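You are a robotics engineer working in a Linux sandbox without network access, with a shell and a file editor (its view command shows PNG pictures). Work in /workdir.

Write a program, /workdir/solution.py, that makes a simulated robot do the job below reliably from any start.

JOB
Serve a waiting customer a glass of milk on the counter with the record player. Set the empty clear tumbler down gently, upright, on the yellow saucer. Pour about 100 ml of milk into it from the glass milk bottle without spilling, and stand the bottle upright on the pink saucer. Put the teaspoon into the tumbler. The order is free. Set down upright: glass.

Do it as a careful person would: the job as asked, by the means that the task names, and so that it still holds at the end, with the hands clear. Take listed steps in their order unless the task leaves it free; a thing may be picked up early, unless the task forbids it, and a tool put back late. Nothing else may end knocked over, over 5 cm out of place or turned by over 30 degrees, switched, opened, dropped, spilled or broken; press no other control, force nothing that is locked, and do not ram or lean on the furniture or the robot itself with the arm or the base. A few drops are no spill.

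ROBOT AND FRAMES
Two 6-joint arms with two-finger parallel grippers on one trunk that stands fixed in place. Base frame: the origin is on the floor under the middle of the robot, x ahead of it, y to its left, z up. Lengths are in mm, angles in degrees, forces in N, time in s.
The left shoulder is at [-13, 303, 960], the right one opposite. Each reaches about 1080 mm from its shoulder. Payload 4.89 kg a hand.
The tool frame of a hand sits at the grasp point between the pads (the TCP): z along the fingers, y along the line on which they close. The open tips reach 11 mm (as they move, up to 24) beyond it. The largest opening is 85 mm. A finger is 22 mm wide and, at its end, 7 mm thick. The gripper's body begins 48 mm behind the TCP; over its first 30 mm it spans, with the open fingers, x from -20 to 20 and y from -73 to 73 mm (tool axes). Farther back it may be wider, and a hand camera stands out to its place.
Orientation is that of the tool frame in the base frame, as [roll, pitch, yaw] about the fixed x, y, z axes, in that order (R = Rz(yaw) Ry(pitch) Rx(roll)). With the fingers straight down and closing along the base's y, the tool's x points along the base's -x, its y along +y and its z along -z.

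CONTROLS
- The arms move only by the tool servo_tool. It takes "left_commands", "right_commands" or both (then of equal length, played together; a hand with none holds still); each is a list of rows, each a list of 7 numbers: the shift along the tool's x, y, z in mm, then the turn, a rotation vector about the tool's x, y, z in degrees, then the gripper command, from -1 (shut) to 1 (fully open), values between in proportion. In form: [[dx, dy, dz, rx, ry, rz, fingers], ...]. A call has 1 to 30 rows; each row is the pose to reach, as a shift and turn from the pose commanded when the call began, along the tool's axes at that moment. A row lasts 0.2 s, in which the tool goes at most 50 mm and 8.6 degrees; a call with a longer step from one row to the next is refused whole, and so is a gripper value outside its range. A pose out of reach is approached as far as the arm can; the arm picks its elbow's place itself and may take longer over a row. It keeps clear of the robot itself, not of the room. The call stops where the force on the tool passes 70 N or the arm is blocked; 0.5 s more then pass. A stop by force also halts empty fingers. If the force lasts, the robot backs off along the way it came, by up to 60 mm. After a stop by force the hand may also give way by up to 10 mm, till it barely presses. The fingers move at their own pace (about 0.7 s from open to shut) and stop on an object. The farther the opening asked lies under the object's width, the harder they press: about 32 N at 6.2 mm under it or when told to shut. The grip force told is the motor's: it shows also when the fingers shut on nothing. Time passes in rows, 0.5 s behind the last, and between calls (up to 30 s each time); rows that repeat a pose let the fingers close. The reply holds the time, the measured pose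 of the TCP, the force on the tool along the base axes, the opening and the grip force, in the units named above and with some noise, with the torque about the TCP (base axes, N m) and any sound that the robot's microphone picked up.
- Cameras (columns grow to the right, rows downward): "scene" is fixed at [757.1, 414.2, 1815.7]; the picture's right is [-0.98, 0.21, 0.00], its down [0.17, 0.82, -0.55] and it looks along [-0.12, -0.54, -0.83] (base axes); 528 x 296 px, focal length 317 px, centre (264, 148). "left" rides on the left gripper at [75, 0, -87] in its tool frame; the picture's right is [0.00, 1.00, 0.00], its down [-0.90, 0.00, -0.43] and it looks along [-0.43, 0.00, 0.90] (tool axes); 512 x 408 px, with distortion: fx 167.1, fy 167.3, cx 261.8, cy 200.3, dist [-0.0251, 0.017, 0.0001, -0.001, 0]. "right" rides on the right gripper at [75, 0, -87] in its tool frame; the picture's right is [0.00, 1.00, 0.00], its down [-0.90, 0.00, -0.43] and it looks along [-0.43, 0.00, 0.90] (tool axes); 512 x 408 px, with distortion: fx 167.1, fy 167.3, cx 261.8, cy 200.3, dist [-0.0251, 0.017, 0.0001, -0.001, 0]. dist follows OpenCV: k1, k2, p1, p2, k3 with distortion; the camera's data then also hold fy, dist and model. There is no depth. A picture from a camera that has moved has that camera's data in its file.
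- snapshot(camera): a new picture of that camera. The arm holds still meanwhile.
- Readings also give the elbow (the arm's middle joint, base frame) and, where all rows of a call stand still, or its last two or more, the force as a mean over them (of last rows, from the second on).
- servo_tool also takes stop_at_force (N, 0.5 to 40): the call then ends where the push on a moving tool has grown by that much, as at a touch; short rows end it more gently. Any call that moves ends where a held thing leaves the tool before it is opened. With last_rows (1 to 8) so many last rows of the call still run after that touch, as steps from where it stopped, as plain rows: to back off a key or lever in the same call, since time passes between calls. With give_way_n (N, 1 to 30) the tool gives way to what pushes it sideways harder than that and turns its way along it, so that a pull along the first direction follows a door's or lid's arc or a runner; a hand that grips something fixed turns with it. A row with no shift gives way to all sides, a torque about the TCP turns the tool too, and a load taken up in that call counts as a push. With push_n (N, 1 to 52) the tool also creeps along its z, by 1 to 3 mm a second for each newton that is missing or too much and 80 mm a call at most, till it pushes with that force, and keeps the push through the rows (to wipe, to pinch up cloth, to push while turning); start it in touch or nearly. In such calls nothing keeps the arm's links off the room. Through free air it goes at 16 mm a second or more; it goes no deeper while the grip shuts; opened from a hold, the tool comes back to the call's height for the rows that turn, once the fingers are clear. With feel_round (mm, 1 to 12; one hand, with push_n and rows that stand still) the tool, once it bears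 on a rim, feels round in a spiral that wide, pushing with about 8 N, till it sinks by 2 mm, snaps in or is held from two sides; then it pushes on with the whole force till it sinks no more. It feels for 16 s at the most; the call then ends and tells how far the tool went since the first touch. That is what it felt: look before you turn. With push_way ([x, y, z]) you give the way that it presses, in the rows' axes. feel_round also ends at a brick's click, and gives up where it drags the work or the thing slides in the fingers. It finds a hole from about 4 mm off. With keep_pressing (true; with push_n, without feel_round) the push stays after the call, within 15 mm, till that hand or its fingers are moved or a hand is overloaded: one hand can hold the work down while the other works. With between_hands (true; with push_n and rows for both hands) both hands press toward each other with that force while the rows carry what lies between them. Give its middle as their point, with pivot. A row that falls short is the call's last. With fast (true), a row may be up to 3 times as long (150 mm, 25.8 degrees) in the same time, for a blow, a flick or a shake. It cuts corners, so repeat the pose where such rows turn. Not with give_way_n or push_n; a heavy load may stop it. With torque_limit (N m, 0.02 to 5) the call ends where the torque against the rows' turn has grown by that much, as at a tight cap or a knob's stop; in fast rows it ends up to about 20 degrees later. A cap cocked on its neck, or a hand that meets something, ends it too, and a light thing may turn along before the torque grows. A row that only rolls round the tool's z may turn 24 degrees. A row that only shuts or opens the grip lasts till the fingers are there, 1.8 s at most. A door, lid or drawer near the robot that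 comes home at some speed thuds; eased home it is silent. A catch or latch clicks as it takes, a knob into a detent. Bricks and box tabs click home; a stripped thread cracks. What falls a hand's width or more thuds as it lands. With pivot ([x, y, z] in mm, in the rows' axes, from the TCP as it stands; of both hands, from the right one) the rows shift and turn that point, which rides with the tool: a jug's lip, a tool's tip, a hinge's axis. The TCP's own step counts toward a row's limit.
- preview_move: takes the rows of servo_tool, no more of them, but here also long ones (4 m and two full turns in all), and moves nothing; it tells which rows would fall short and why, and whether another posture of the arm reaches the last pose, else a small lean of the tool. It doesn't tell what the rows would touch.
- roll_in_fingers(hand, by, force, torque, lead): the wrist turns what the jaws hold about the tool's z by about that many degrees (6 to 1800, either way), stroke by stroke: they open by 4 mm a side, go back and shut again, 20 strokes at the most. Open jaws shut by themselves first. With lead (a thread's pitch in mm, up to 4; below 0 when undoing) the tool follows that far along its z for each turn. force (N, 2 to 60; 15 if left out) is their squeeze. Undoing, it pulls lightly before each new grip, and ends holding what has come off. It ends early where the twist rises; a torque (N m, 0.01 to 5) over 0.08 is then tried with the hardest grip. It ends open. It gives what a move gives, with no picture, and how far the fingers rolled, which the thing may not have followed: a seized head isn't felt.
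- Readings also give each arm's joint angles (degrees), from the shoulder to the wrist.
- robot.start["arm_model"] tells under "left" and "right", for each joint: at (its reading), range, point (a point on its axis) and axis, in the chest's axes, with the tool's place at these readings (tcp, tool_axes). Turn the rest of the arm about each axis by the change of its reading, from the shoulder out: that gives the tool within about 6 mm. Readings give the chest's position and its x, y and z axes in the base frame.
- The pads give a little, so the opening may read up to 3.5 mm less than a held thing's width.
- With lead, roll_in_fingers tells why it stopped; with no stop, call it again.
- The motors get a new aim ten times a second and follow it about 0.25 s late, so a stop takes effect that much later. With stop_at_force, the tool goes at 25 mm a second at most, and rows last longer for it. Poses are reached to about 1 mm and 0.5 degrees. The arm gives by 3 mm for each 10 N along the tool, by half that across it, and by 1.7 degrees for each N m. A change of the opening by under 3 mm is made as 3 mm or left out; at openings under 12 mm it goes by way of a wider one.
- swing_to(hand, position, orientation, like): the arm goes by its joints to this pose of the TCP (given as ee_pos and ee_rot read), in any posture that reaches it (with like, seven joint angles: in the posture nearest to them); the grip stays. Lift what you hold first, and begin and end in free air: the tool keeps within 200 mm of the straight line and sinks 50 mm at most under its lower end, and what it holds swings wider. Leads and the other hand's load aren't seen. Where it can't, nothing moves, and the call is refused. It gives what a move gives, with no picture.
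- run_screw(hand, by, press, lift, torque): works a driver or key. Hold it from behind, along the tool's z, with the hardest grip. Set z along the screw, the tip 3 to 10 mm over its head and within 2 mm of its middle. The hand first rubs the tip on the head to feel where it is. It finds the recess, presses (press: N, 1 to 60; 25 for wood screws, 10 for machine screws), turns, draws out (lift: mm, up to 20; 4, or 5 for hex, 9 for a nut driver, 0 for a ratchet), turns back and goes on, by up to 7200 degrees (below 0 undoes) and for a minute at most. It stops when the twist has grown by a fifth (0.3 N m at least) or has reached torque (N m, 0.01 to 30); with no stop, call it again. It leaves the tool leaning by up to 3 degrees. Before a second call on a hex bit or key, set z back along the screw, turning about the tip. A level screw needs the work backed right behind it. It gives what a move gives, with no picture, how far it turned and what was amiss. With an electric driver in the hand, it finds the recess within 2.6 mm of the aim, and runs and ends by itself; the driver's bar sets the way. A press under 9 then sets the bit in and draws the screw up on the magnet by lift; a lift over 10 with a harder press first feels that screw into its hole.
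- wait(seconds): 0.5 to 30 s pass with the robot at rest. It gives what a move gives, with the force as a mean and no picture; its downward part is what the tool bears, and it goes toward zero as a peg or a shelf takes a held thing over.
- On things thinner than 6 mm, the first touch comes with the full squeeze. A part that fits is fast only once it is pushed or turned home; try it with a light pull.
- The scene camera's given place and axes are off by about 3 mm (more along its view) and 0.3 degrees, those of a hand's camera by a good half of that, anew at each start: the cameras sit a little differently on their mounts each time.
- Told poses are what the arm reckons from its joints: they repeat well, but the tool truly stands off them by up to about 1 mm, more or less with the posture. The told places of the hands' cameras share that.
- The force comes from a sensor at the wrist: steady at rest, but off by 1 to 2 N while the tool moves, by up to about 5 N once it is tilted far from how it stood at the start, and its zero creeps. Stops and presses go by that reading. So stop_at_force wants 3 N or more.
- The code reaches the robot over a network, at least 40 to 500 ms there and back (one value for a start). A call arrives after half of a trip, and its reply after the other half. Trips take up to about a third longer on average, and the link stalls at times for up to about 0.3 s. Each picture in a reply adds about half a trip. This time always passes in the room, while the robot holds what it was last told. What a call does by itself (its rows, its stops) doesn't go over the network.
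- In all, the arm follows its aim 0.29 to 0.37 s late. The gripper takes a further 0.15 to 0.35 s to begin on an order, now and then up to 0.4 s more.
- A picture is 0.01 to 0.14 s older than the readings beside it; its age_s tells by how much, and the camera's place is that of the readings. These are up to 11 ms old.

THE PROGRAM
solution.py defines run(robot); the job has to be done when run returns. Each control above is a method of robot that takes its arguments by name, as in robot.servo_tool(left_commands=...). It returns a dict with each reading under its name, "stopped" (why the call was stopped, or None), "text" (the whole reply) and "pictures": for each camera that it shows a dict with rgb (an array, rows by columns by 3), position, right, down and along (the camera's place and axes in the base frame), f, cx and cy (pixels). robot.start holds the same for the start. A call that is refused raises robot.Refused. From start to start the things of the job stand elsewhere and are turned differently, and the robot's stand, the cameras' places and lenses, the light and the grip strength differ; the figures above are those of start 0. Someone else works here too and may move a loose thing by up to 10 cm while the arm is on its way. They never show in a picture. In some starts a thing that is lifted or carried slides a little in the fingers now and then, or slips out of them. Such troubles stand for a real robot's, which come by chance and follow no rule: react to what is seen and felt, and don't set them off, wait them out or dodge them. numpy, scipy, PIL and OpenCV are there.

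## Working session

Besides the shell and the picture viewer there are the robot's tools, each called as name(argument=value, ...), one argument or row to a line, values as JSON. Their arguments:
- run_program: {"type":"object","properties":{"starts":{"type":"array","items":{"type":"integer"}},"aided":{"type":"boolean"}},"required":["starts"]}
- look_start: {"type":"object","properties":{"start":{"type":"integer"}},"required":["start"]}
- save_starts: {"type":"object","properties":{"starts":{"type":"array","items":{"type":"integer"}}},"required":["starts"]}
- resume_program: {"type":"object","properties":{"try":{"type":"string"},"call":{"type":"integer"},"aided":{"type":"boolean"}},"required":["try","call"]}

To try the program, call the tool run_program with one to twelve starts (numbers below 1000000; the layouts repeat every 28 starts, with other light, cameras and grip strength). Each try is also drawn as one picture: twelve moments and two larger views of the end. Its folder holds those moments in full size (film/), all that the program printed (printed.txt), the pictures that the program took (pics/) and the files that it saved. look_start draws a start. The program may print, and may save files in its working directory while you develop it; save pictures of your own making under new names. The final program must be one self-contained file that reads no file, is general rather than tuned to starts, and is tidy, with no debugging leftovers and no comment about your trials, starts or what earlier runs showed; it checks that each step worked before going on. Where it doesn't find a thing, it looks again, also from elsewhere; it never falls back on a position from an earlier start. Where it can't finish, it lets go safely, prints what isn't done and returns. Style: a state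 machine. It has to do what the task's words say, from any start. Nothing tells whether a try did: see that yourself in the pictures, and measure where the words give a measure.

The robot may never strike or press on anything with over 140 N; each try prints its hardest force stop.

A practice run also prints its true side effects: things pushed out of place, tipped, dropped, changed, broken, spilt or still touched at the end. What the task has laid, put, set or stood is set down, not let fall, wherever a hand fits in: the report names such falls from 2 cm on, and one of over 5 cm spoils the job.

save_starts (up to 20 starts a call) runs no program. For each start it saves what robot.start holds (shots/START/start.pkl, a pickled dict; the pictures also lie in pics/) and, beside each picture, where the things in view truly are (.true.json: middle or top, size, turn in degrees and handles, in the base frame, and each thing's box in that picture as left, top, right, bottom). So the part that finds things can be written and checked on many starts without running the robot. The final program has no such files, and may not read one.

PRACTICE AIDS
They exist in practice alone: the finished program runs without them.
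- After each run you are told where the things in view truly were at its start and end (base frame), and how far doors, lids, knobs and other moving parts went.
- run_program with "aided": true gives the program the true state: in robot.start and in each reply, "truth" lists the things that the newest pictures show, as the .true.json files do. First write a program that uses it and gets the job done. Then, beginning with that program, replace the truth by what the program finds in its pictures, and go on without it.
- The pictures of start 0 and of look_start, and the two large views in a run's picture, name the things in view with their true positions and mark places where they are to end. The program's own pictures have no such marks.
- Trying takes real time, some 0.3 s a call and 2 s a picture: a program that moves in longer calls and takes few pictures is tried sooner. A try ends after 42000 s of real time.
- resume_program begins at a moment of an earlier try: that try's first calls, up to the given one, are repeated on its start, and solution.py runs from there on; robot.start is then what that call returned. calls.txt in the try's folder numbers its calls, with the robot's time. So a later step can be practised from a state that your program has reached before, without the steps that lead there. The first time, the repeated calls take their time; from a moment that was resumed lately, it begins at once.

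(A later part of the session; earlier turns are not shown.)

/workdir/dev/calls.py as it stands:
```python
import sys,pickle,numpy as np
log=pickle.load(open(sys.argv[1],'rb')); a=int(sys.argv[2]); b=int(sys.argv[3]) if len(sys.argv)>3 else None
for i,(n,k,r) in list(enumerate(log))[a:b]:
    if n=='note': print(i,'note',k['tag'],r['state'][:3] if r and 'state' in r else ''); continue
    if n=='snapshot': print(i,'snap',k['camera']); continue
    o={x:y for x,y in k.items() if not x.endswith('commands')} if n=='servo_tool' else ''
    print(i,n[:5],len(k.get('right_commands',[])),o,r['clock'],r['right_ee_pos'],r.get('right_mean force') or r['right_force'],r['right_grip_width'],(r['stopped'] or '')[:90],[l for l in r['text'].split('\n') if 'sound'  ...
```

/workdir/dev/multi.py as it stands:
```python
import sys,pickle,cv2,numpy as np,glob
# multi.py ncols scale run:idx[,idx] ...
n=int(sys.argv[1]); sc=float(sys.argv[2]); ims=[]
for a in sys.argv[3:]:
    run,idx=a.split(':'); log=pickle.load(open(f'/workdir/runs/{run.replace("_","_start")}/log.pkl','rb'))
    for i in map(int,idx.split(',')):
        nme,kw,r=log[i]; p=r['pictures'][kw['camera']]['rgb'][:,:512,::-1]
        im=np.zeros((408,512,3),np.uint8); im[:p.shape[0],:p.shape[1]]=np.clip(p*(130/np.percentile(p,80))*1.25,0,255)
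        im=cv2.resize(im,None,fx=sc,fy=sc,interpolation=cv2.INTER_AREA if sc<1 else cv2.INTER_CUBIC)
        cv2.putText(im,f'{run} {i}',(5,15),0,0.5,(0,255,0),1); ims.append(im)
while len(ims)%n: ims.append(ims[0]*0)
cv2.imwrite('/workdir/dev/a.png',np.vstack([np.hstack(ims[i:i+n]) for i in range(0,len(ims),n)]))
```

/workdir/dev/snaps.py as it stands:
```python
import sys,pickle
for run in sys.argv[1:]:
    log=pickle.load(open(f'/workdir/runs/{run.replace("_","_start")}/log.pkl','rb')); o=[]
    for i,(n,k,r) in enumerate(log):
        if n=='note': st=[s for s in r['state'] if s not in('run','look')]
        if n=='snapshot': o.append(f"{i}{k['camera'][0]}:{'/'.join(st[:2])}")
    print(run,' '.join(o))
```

run_program(
  starts=[2,3,4,5,8,14,20,22],
  aided=true,
)

```text
start 2: the program ran to its end; ended at 259 s after 154 calls; force stops 0; side effects: none; picture: runs/008_start2/film.png
truly, at the start (base frame, mm): glass middle [896.0, -142.0, 945.0], turned 31.0 degrees; saucer middle [693.0, -89.0, 907.0], turned -105.0 degrees; milk bottle middle [1020.0, -88.0, 987.0], turned -105.0 degrees; saucer middle [710.0, 129.0, 907.0], turned -171.0 degrees; teaspoon middle [670.0, -274.0, 907.0], turned 72.0 degrees
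truly, at the end (base frame, mm): glass middle [693.0, -88.0, 950.0], turned 41.0 degrees; saucer middle [693.0, -89.0, 907.0], turned -105.0 degrees; milk bottle middle [710.0, 129.0, 994.0], turned -96.0 degrees; saucer middle [710.0, 129.0, 907.0], turned -170.0 degrees; teaspoon middle [704.0, -78.0, 971.0], turned -150.0 degrees; record player power switch middle [773.0, -365.0, 975.0], turned to -0.0 degrees (shut 0.0, open 50.0); record platter middle [930.0, -510.0, 970.0], turned to -0.0 degrees (shut 0.0, open 360.0)
truly, parts that move: record player power switch turns from 0 (shut) to 50 (open) degrees: -0 at the start, -0 to -0 on the way, -0 at the end; record platter turns from 0 (shut) to 360 (open) degrees: -0 at the start, -0 to -0 on the way, -0 at the end; record speed dial turns from 0 (shut) to 90 (open) degrees: 0 at the start, 0 to 0 on the way, 0 at the end; wine tap turns from 0 (shut) to 55 (open) degrees: 0 at the start, 0 to 0 on the way, 0 at the end; ribbon print button slides from 0 (shut) to 3 (open) mm: -0 at the start, -0 to -0 on the way, -0 at the end; ribbon printer power switch turns from 0 (shut) to 50 (open) degrees: -0 at the start, -0 to -0 on the way, -0 at the end; tag pad button slides from 0 (shut) to 3 (open) mm: -0 at the start, -0 to -0 on the way, -0 at the end; wrapping fifth column first drawer slides from 0 (shut) to 408 (open) mm: 0 at the start, 0 to 0 on the way, 0 at the end
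  INHAND 24 25.0 glass [16.6  0.6 20.1] 0.7 70.0 ['grasp_and_lift', 'take_glass']
  INHAND 46 57.9 bottle [-0.3 -0.5  3.3] -0.1 79.2 ['grasp_and_lift', 'take_bottle']
tip 66.9 445 [743. 740. 737.] 3.4
  INHAND 92 120.1 bottle [-2.   0.6  1.8] 0.1 78.9 ['tip', 'pour', '<module>']
tip 80.7 220 [703. 698. 693.] 8.9
tip 82.1 195 [719. 712. 706.] 19.2
guess 60.0
tip 83.5 170 [685. 681. 675.] 7.4
tip 84.4 155 [656. 653. 649.] 12.8
guess 100.0
  INHAND 161 231.6 spoon [43.1 -0.3 17.4] 0 8.8 ['grasp_and_lift', 'take_spoon']
  INHAND 170 252.0 spoon [40.6 -0.4 20.9] 0 0.0 ['feel_toward', 'place_spoon']
spoon touch True [-0.82031143 -0.59499599 -5.73776148]
  INHAND 173 253.9 spoon [43.6  6.2 21.3] 0 29.9 ['set_opening', 'place_spoon', '<module>']
Served, with 100 ml of milk.

start 3: the program ran to its end; ended at 283 s after 149 calls; force stops 0; side effects: none; picture: runs/008_start3/film.png
truly, at the start (base frame, mm): glass middle [945.0, -298.0, 945.0], turned 4.0 degrees; saucer middle [644.0, -83.0, 907.0], turned 157.0 degrees; milk bottle middle [1091.0, -190.0, 988.0], turned 144.0 degrees; saucer middle [629.0, 86.0, 907.0], turned -108.0 degrees; teaspoon middle [749.0, -292.0, 907.0], turned -91.0 degrees; record player power switch middle [723.0, -415.0, 975.0], turned to -0.0 degrees (shut 0.0, open 50.0)
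truly, at the end (base frame, mm): glass middle [644.0, -83.0, 950.0], turned 25.0 degrees; saucer middle [644.0, -83.0, 907.0], turned 157.0 degrees; milk bottle middle [629.0, 86.0, 994.0], turned 168.0 degrees; saucer middle [629.0, 86.0, 907.0], turned -108.0 degrees; teaspoon middle [657.0, -78.0, 972.0], turned -159.0 degrees; record player power switch middle [723.0, -415.0, 975.0], turned to -0.0 degrees (shut 0.0, open 50.0); wine tap middle [885.0, 20.0, 1242.0], turned to 0.0 degrees (shut 0.0, open 55.0); record platter middle [880.0, -560.0, 970.0], turned to -0.0 degrees (shut 0.0, open 360.0)
truly, parts that move: record player power switch turns from 0 (shut) to 50 (open) degrees: -0 at the start, -0 to -0 on the way, -0 at the end; record platter turns from 0 (shut) to 360 (open) degrees: -0 at the start, -0 to -0 on the way, -0 at the end; record speed dial turns from 0 (shut) to 90 (open) degrees: 0 at the start, 0 to 0 on the way, 0 at the end; wine tap turns from 0 (shut) to 55 (open) degrees: 0 at the start, 0 to 0 on the way, 0 at the end; ribbon print button slides from 0 (shut) to 3 (open) mm: -0 at the start, -0 to -0 on the way, -0 at the end; wrapping fifth column first drawer slides from 0 (shut) to 408 (open) mm: 0 at the start, 0 to 0 on the way, 0 at the end; ribbon printer power switch turns from 0 (shut) to 50 (open) degrees: -0 at the start, -0 to -0 on the way, -0 at the end; tag pad button slides from 0 (shut) to 3 (open) mm: -0 at the start, -0 to -0 on the way, -0 at the end
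  INHAND 24 28.7 glass [15.8  0.2 19.9] -0.1 70.7 ['grasp_and_lift', 'take_glass']
  INHAND 46 65.9 bottle [-0.9 -0.1  1.7] -0.1 79.2 ['grasp_and_lift', 'take_bottle']
tip 80.7 220 [456. 449. 449.] 6.9
tip 82.1 195 [424. 415. 414.] 14.3
guess 60.0
tip 83.5 170 [353. 348. 343.] 8.4
tip 84.4 155 [313. 312. 308.] 10.8
guess 100.0
  INHAND 156 255.2 spoon [44.4 -0.5 16.9] 0 9.2 ['grasp_and_lift', 'take_spoon']
spoon touch True [ 0.53781107 -0.61751825  1.09861526]
  INHAND 167 276.8 spoon [50.   0.2 22.5] 0 29.5 ['set_opening', 'place_spoon', '<module>']
Served, with 100 ml of milk.

start 4: the program ran to its end; ended at 204 s after 129 calls; force stops 0; side effects: none; picture: runs/008_start4/film.png
truly, at the start (base frame, mm): glass middle [883.0, -137.0, 945.0], turned 98.0 degrees; saucer middle [694.0, -143.0, 907.0], turned 17.0 degrees; milk bottle middle [1070.0, -128.0, 987.0], turned -14.0 degrees; saucer middle [706.0, 111.0, 907.0], turned -88.0 degrees; teaspoon middle [646.0, -424.0, 907.0], turned 78.0 degrees; record player power switch middle [773.0, -365.0, 975.0], turned to -0.0 degrees (shut 0.0, open 50.0)
truly, at the end (base frame, mm): glass middle [694.0, -142.0, 950.0], turned 104.0 degrees; saucer middle [694.0, -143.0, 907.0], turned 17.0 degrees; milk bottle middle [706.0, 111.0, 994.0], turned -2.0 degrees; saucer middle [706.0, 111.0, 907.0], turned -88.0 degrees; teaspoon middle [641.0, -425.0, 907.0], turned 76.0 degrees; record platter middle [930.0, -510.0, 970.0], turned to -0.0 degrees (shut 0.0, open 360.0); record player middle [925.0, -550.0, 942.0], turned -90.0 degrees; wrapping fifth column first drawer middle [829.0, -550.0, 706.0], slid to 0.0 (shut 0.0, open 408.0); silk scarf middle [628.0, -764.0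, 1204.0], its own corners [[554.0, -786.0, 1122.0], [694.0, -785.0, 1120.0], [702.0, -747.0, 1057.0], [562.0, -748.0, 1055.0]], 15% lying open; tone arm middle [946.0, -712.0, 1001.0], turned to 0.0 degrees (shut 0.0, open 41.0)
truly, parts that move: record player power switch turns from 0 (shut) to 50 (open) degrees: -0 at the start, -0 to -0 on the way, -0 at the end; record platter turns from 0 (shut) to 360 (open) degrees: -0 at the start, -0 to -0 on the way, -0 at the end; record speed dial turns from 0 (shut) to 90 (open) degrees: 0 at the start, 0 to 0 on the way, 0 at the end; wine tap turns from 0 (shut) to 55 (open) degrees: 0 at the start, 0 to 0 on the way, 0 at the end; ribbon print button slides from 0 (shut) to 3 (open) mm: -0 at the start, -0 to -0 on the way, -0 at the end; wrapping fifth column first drawer slides from 0 (shut) to 408 (open) mm: 0 at the start, 0 to 0 on the way, 0 at the end; ribbon printer power switch turns from 0 (shut) to 50 (open) degrees: -0 at the start, -0 to -0 on the way, -0 at the end; tag pad button slides from 0 (shut) to 3 (open) mm: -0 at the start, -0 to -0 on the way, -0 at the end
  INHAND 24 22.6 glass [17.   1.2 19.8] 0.0 71.1 ['grasp_and_lift', 'take_glass']
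  INHAND 46 53.7 bottle [-0.8 -0.7  3.4] -0.0 79.2 ['grasp_and_lift', 'take_bottle']
tip 76.5 295 [585. 587. 580.] 2.5
tip 77.9 270 [418. 417. 415.] 2.9
tip 79.3 245 [484. 479. 474.] 10.3
guess 60.0
tip 80.7 220 [515. 508. 508.] 4.4
tip 81.5 205 [489. 483. 472.] 18.8
guess 100.0
  INHAND 133 177.3 bottle [-2.9  0.3  2.3] 0.9 85.3 ['set_opening', 'put_down', 'put_on', 'place_bottle']
  INHAND 148 203.6 spoon [42.8  3.  44.6] 0 0.0 ['grasp_and_lift', 'take_spoon']
take_spoon: a move was stopped: stopped in row 5 (right hand): the held thing left the tool; the commanded pose is now the measured one
Not done: the teaspoon isn't in the tumbler

start 5: the program ran to its end; ended at 68 s after 37 calls; force stops 0; side effects: milk bottle is still touched; picture: runs/008_start5/film.png
truly, at the start (base frame, mm): glass middle [927.0, -257.0, 945.0], turned -113.0 degrees; saucer middle [723.0, -167.0, 907.0], turned 58.0 degrees; milk bottle middle [1066.0, -266.0, 987.0], turned 32.0 degrees; saucer middle [656.0, 120.0, 907.0], turned 25.0 degrees; teaspoon middle [614.0, -323.0, 907.0], turned -21.0 degrees
truly, at the end (base frame, mm): glass middle [724.0, -167.0, 950.0], turned -98.0 degrees; saucer middle [723.0, -167.0, 907.0], turned 59.0 degrees; milk bottle middle [1057.0, -267.0, 1014.0], turned 29.0 degrees; saucer middle [656.0, 120.0, 907.0], turned 25.0 degrees; teaspoon middle [614.0, -323.0, 907.0], turned -21.0 degrees; record player lead middle [1120.0, -532.0, 926.0]; record platter middle [880.0, -510.0, 970.0], turned to -0.0 degrees (shut 0.0, open 360.0); record player middle [875.0, -550.0, 942.0], turned -90.0 degrees; record player power switch middle [723.0, -365.0, 975.0], turned to -0.0 degrees (shut 0.0, open 50.0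); wine tap middle [885.0, 70.0, 1242.0], turned to 0.0 degrees (shut 0.0, open 55.0)
truly, parts that move: record player power switch turns from 0 (shut) to 50 (open) degrees: -0 at the start, -0 to -0 on the way, -0 at the end; record platter turns from 0 (shut) to 360 (open) degrees: -0 at the start, -0 to -0 on the way, -0 at the end; record speed dial turns from 0 (shut) to 90 (open) degrees: 0 at the start, 0 to 0 on the way, 0 at the end; wine tap turns from 0 (shut) to 55 (open) degrees: 0 at the start, 0 to 0 on the way, 0 at the end; ribbon print button slides from 0 (shut) to 3 (open) mm: -0 at the start, -0 to -0 on the way, -0 at the end; wrapping fifth column first drawer slides from 0 (shut) to 408 (open) mm: 0 at the start, 0 to 0 on the way, 0 at the end
  INHAND 24 29.7 glass [16.3  0.2 20.7] -0.1 71.0 ['grasp_and_lift', 'take_glass']
  INHAND 46 67.4 bottle [-13.6  -0.3   4.7] 0.0 78.8 ['grasp_and_lift', 'take_bottle']
pour: there is no room for the hand
Not done: only 0 ml of milk are poured; the bottle isn't on the pink saucer; the teaspoon isn't in the tumbler

start 8: the program ran to its end; ended at 27 s after 20 calls; force stops 0; side effects: none; picture: runs/008_start8/film.png
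truly, at the start (base frame, mm): glass middle [766.0, -255.0, 945.0], turned 47.0 degrees; saucer middle [786.0, -116.0, 907.0], turned -165.0 degrees; milk bottle middle [1040.0, 6.0, 987.0], turned -150.0 degrees; saucer middle [652.0, 142.0, 907.0], turned -167.0 degrees; teaspoon middle [637.0, -246.0, 907.0], turned 133.0 degrees; record player power switch middle [723.0, -365.0, 975.0], turned to -0.0 degrees (shut 0.0, open 50.0)
truly, at the end (base frame, mm): glass middle [741.0, -196.0, 946.0], turned 77.0 degrees; saucer middle [786.0, -114.0, 907.0], turned -163.0 degrees; milk bottle middle [1040.0, 6.0, 987.0], turned -150.0 degrees; saucer middle [652.0, 142.0, 907.0], turned -167.0 degrees; teaspoon middle [637.0, -246.0, 907.0], turned 133.0 degrees; wine tap middle [885.0, 70.0, 1242.0], turned to 0.0 degrees (shut 0.0, open 55.0); record platter middle [880.0, -510.0, 970.0], turned to -0.0 degrees (shut 0.0, open 360.0); record player middle [875.0, -550.0, 942.0], turned -90.0 degrees
truly, parts that move: record player power switch turns from 0 (shut) to 50 (open) degrees: -0 at the start, -0 to -0 on the way, -0 at the end; record platter turns from 0 (shut) to 360 (open) degrees: -0 at the start, -0 to -0 on the way, -0 at the end; record speed dial turns from 0 (shut) to 90 (open) degrees: 0 at the start, 0 to 0 on the way, 0 at the end; wine tap turns from 0 (shut) to 55 (open) degrees: 0 at the start, 0 to 0 on the way, 0 at the end; ribbon print button slides from 0 (shut) to 3 (open) mm: -0 at the start, -0 to -0 on the way, -0 at the end; wrapping fifth column first drawer slides from 0 (shut) to 408 (open) mm: 0 at the start, 0 to 0 on the way, 0 at the end
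  INHAND 24 24.1 glass [17.5 -0.5 19.4] -0.2 69.9 ['grasp_and_lift', 'take_glass']
  INHAND 27 26.7 glass [ 64.8 -69.9  37.3] 7.8 30.7 ['travel', 'put_on', 'place_glass']
place_glass: a move was stopped: stopped in row 8 (right hand): the held thing left the tool; the commanded pose is now the measured one
Not done: the tumbler isn't on the yellow saucer; only 0 ml of milk are poured; the bottle isn't on the pink saucer; the teaspoon isn't in the tumbler

start 14: the program ran to its end; ended at 247 s after 141 calls; force stops 0; side effects: none; picture: runs/008_start14/film.png
truly, at the start (base frame, mm): glass middle [935.0, -111.0, 945.0], turned 88.0 degrees; saucer middle [640.0, -49.0, 907.0], turned -29.0 degrees; milk bottle middle [828.0, -79.0, 987.0], turned 171.0 degrees; saucer middle [630.0, 145.0, 907.0], turned 26.0 degrees; teaspoon middle [681.0, -266.0, 907.0], turned 168.0 degrees
truly, at the end (base frame, mm): glass middle [640.0, -50.0, 950.0], turned 93.0 degrees; saucer middle [640.0, -49.0, 907.0], turned -29.0 degrees; milk bottle middle [630.0, 145.0, 994.0], turned 167.0 degrees; saucer middle [630.0, 145.0, 907.0], turned 26.0 degrees; teaspoon middle [657.0, -48.0, 975.0], turned -136.0 degrees; record player power switch middle [723.0, -365.0, 975.0], turned to -0.0 degrees (shut 0.0, open 50.0); record platter middle [880.0, -510.0, 970.0], turned to -0.0 degrees (shut 0.0, open 360.0)
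truly, parts that move: record player power switch turns from 0 (shut) to 50 (open) degrees: -0 at the start, -0 to -0 on the way, -0 at the end; record platter turns from 0 (shut) to 360 (open) degrees: -0 at the start, -0 to -0 on the way, -0 at the end; record speed dial turns from 0 (shut) to 90 (open) degrees: 0 at the start, 0 to 0 on the way, 0 at the end; wine tap turns from 0 (shut) to 55 (open) degrees: 0 at the start, 0 to 0 on the way, 0 at the end; ribbon print button slides from 0 (shut) to 3 (open) mm: -0 at the start, -0 to -0 on the way, -0 at the end; ribbon printer power switch turns from 0 (shut) to 50 (open) degrees: -0 at the start, -0 to -0 on the way, -0 at the end; tag pad button slides from 0 (shut) to 3 (open) mm: -0 at the start, -0 to -0 on the way, -0 at the end; wrapping fifth column first drawer slides from 0 (shut) to 408 (open) mm: 0 at the start, 0 to 0 on the way, 0 at the end
  INHAND 24 27.1 glass [10.5 -0.3 39.3] 0.8 71.0 ['grasp_and_lift', 'take_glass']
  INHAND 46 65.1 bottle [-0.5  0.   4. ] -0.0 79.4 ['grasp_and_lift', 'take_bottle']
tip 77.9 270 [303. 297. 293.] 7.4
tip 79.3 245 [228. 224. 217.] 15.8
guess 60.0
tip 80.7 220 [248. 242. 238.] 7.4
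tip 81.5 205 [213. 206. 205.] 12.8
guess 100.0
  INHAND 133 197.1 bottle [-3.3  0.1  3.5] -0.3 85.1 ['set_opening', 'put_down', 'put_on', 'place_bottle']
  INHAND 148 223.7 spoon [43.8 -0.6 17.6] 0 9.3 ['grasp_and_lift', 'take_spoon']
  INHAND 156 240.0 spoon [43.3 -4.7 22.7] 0 0.0 ['feel_toward', 'place_spoon']
spoon touch True [ 0.56621157 -0.35022902 -1.93941215]
Served, with 100 ml of milk.

start 20: the program ran to its end; ended at 236 s after 141 calls; force stops 0; side effects: none; picture: runs/008_start20/film.png
truly, at the start (base frame, mm): glass middle [763.0, -671.0, 945.0], turned -144.0 degrees; saucer middle [702.0, -390.0, 907.0], turned 8.0 degrees; milk bottle middle [910.0, -500.0, 987.0], turned 92.0 degrees; saucer middle [810.0, -126.0, 907.0], turned 143.0 degrees; teaspoon middle [539.0, -326.0, 907.0], turned -92.0 degrees; record player power switch middle [466.0, -557.0, 975.0], turned to -0.0 degrees (shut 0.0, open 50.0); record platter middle [474.0, -771.0, 970.0], turned to -0.0 degrees (shut 0.0, open 360.0); silk scarf middle [81.0, -737.0, 1204.0], its own corners [[13.0, -700.0, 1122.0], [113.0, -798.0, 1120.0], [145.0, -777.0, 1057.0], [45.0, -679.0, 1055.0]], 15% lying open; record player middle [442.0, -795.0, 942.0], turned -135.0 degrees; record speed dial middle [232.0, -741.0, 936.0], turned to 0.0 degrees (shut 0.0, open 90.0); tone arm middle [343.0, -925.0, 1001.0], turned to 0.0 degrees (shut 0.0, open 41.0); tone arm cue lever middle [322.0, -951.0, 999.0], turned to 0.1 degrees (shut 0.0, open 60.0)
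truly, at the end (base frame, mm): glass middle [702.0, -391.0, 950.0], turned -122.0 degrees; saucer middle [702.0, -390.0, 907.0], turned 8.0 degrees; milk bottle middle [811.0, -126.0, 994.0], turned 73.0 degrees; saucer middle [810.0, -126.0, 907.0], turned 143.0 degrees; teaspoon middle [714.0, -395.0, 972.0], turned 162.0 degrees; record platter middle [474.0, -771.0, 970.0], turned to -0.0 degrees (shut 0.0, open 360.0); wine tap middle [888.0, -364.0, 1242.0], turned to 0.0 degrees (shut 0.0, open 55.0); record player middle [442.0, -795.0, 942.0], turned -135.0 degrees; open tote middle [793.0, -653.0, 1553.0], turned -137.0 degrees
truly, parts that move: record player power switch turns from 0 (shut) to 50 (open) degrees: -0 at the start, -0 to -0 on the way, -0 at the end; record platter turns from 0 (shut) to 360 (open) degrees: -0 at the start, -0 to -0 on the way, -0 at the end; record speed dial turns from 0 (shut) to 90 (open) degrees: 0 at the start, 0 to 0 on the way, 0 at the end; tone arm turns from 0 (shut) to 41 (open) degrees: 0 at the start, 0 to 0 on the way, 0 at the end; tone arm cue lever turns from 0 (shut) to 60 (open) degrees: 0.1 at the start, 0.1 to 0.1 on the way, 0.1 at the end; wine tap turns from 0 (shut) to 55 (open) degrees: 0 at the start, 0 to 0 on the way, 0 at the end; ribbon print button slides from 0 (shut) to 3 (open) mm: -0 at the start, -0 to -0 on the way, -0 at the end; ribbon printer power switch turns from 0 (shut) to 50 (open) degrees: -0 at the start, -0 to -0 on the way, -0 at the end
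  INHAND 24 25.2 glass [17.6 -0.9 19.6] -0.0 71.4 ['grasp_and_lift', 'take_glass']
  INHAND 46 57.0 bottle [-0.   0.7  3.8] -0.0 79.2 ['grasp_and_lift', 'take_bottle']
tip 77.9 270 [381. 379. 374.] 4.4
tip 79.3 245 [366. 363. 356.] 11.8
guess 60.0
tip 81.5 205 [326. 320. 319.] 4.9
guess 100.0
  INHAND 148 211.5 spoon [44.6  0.1 17.3] 0 9.4 ['grasp_and_lift', 'take_spoon']
spoon touch True [-0.22610612 -0.02752726  0.55255328]
  INHAND 159 231.4 spoon [49.9  0.2 21.7] 0 30.0 ['set_opening', 'place_spoon', '<module>']
Served, with 100 ml of milk.

start 22: the program ran to its end; ended at 191 s after 131 calls; force stops 0; side effects: milk bottle is still touched; picture: runs/008_start22/film.png
truly, at the start (base frame, mm): glass middle [930.0, -270.0, 945.0], turned 180.0 degrees; saucer middle [775.0, -282.0, 907.0], turned 167.0 degrees; milk bottle middle [721.0, -109.0, 987.0], turned -86.0 degrees; saucer middle [655.0, 74.0, 907.0], turned -26.0 degrees; teaspoon middle [614.0, -405.0, 907.0], turned -66.0 degrees
truly, at the end (base frame, mm): glass middle [784.0, -310.0, 954.0], turned -173.0 degrees; saucer middle [776.0, -292.0, 907.0], turned 168.0 degrees; milk bottle middle [680.0, -120.0, 994.0], turned -98.0 degrees; saucer middle [655.0, 74.0, 907.0], turned -26.0 degrees; teaspoon middle [614.0, -405.0, 907.0], turned -66.0 degrees; record player power switch middle [723.0, -415.0, 975.0], turned to -0.0 degrees (shut 0.0, open 50.0); wine tap middle [885.0, 20.0, 1242.0], turned to 0.0 degrees (shut 0.0, open 55.0)
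truly, parts that move: record player power switch turns from 0 (shut) to 50 (open) degrees: -0 at the start, -0 to -0 on the way, -0 at the end; record platter turns from 0 (shut) to 360 (open) degrees: -0 at the start, -0 to -0 on the way, -0 at the end; record speed dial turns from 0 (shut) to 90 (open) degrees: 0 at the start, 0 to 0 on the way, 0 at the end; wine tap turns from 0 (shut) to 55 (open) degrees: 0 at the start, 0 to 0 on the way, 0 at the end; ribbon print button slides from 0 (shut) to 3 (open) mm: -0 at the start, -0 to -0 on the way, -0 at the end; wrapping fifth column first drawer slides from 0 (shut) to 408 (open) mm: 0 at the start, 0 to 0 on the way, 0 at the end
  INHAND 24 26.6 glass [16.6 -0.  20.2] -0.0 69.6 ['grasp_and_lift', 'take_glass']
  INHAND 27 29.6 glass [19.4  0.1 16.4] 2.8 69.6 ['travel', 'put_on', 'place_glass']
  INHAND 39 41.7 glass [22.5 -0.2 15.4] -0.0 84.8 ['set_opening', 'put_down', 'put_on', 'place_glass']
  INHAND 51 60.6 bottle [0.2 0.5 3.4] -0.0 77.6 ['grasp_and_lift', 'take_bottle']
  INHAND 57 69.0 bottle [-44.7   6.   16.1] -11.2 77.1 ['tip', 'pour']
  MOVED 60 71.0 glass [ 772. -283.  950.] [ 772. -292.  954.] 10 [763.2, -237.1, 1048.2] ['tip', 'pour']
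  MOVED 62 73.7 glass [ 772. -292.  953.] [ 772. -297.  951.] 3 [763.2, -240.9, 1043.5] ['weigh', 'tip', 'pour', '<module>']
  MOVED 62 73.7 saucer0 [ 775. -282.  907.] [ 775. -291.  907.] 0 [763.2, -240.9, 1043.5] ['weigh', 'tip', 'pour', '<module>']
  MOVED 133 168.4 glass [ 780. -298.  958.] [ 781. -301.  957.] 24 [763.6, -250.3, 1037.0] ['tip', 'pour', '<module>']
  MOVED 135 171.1 glass [ 781. -301.  957.] [ 784. -310.  954.] 9 [763.6, -250.2, 1037.0] ['weigh', 'tip', 'pour', '<module>']
tip 94.2 20 [447. 431. 425.] 19.3
  INHAND 144 188.9 bottle [-45.9   5.5  16.1] 11.8 77.1 ['tip', 'pour']
  INHAND 145 191.1 bottle [-42.9   7.1  20. ] 15.8 77.6 ['pour', '<module>']
pour: the arm fell short of its aim
Not done: only 0 ml of milk are poured; the bottle isn't on the pink saucer; the teaspoon isn't in the tumbler
```

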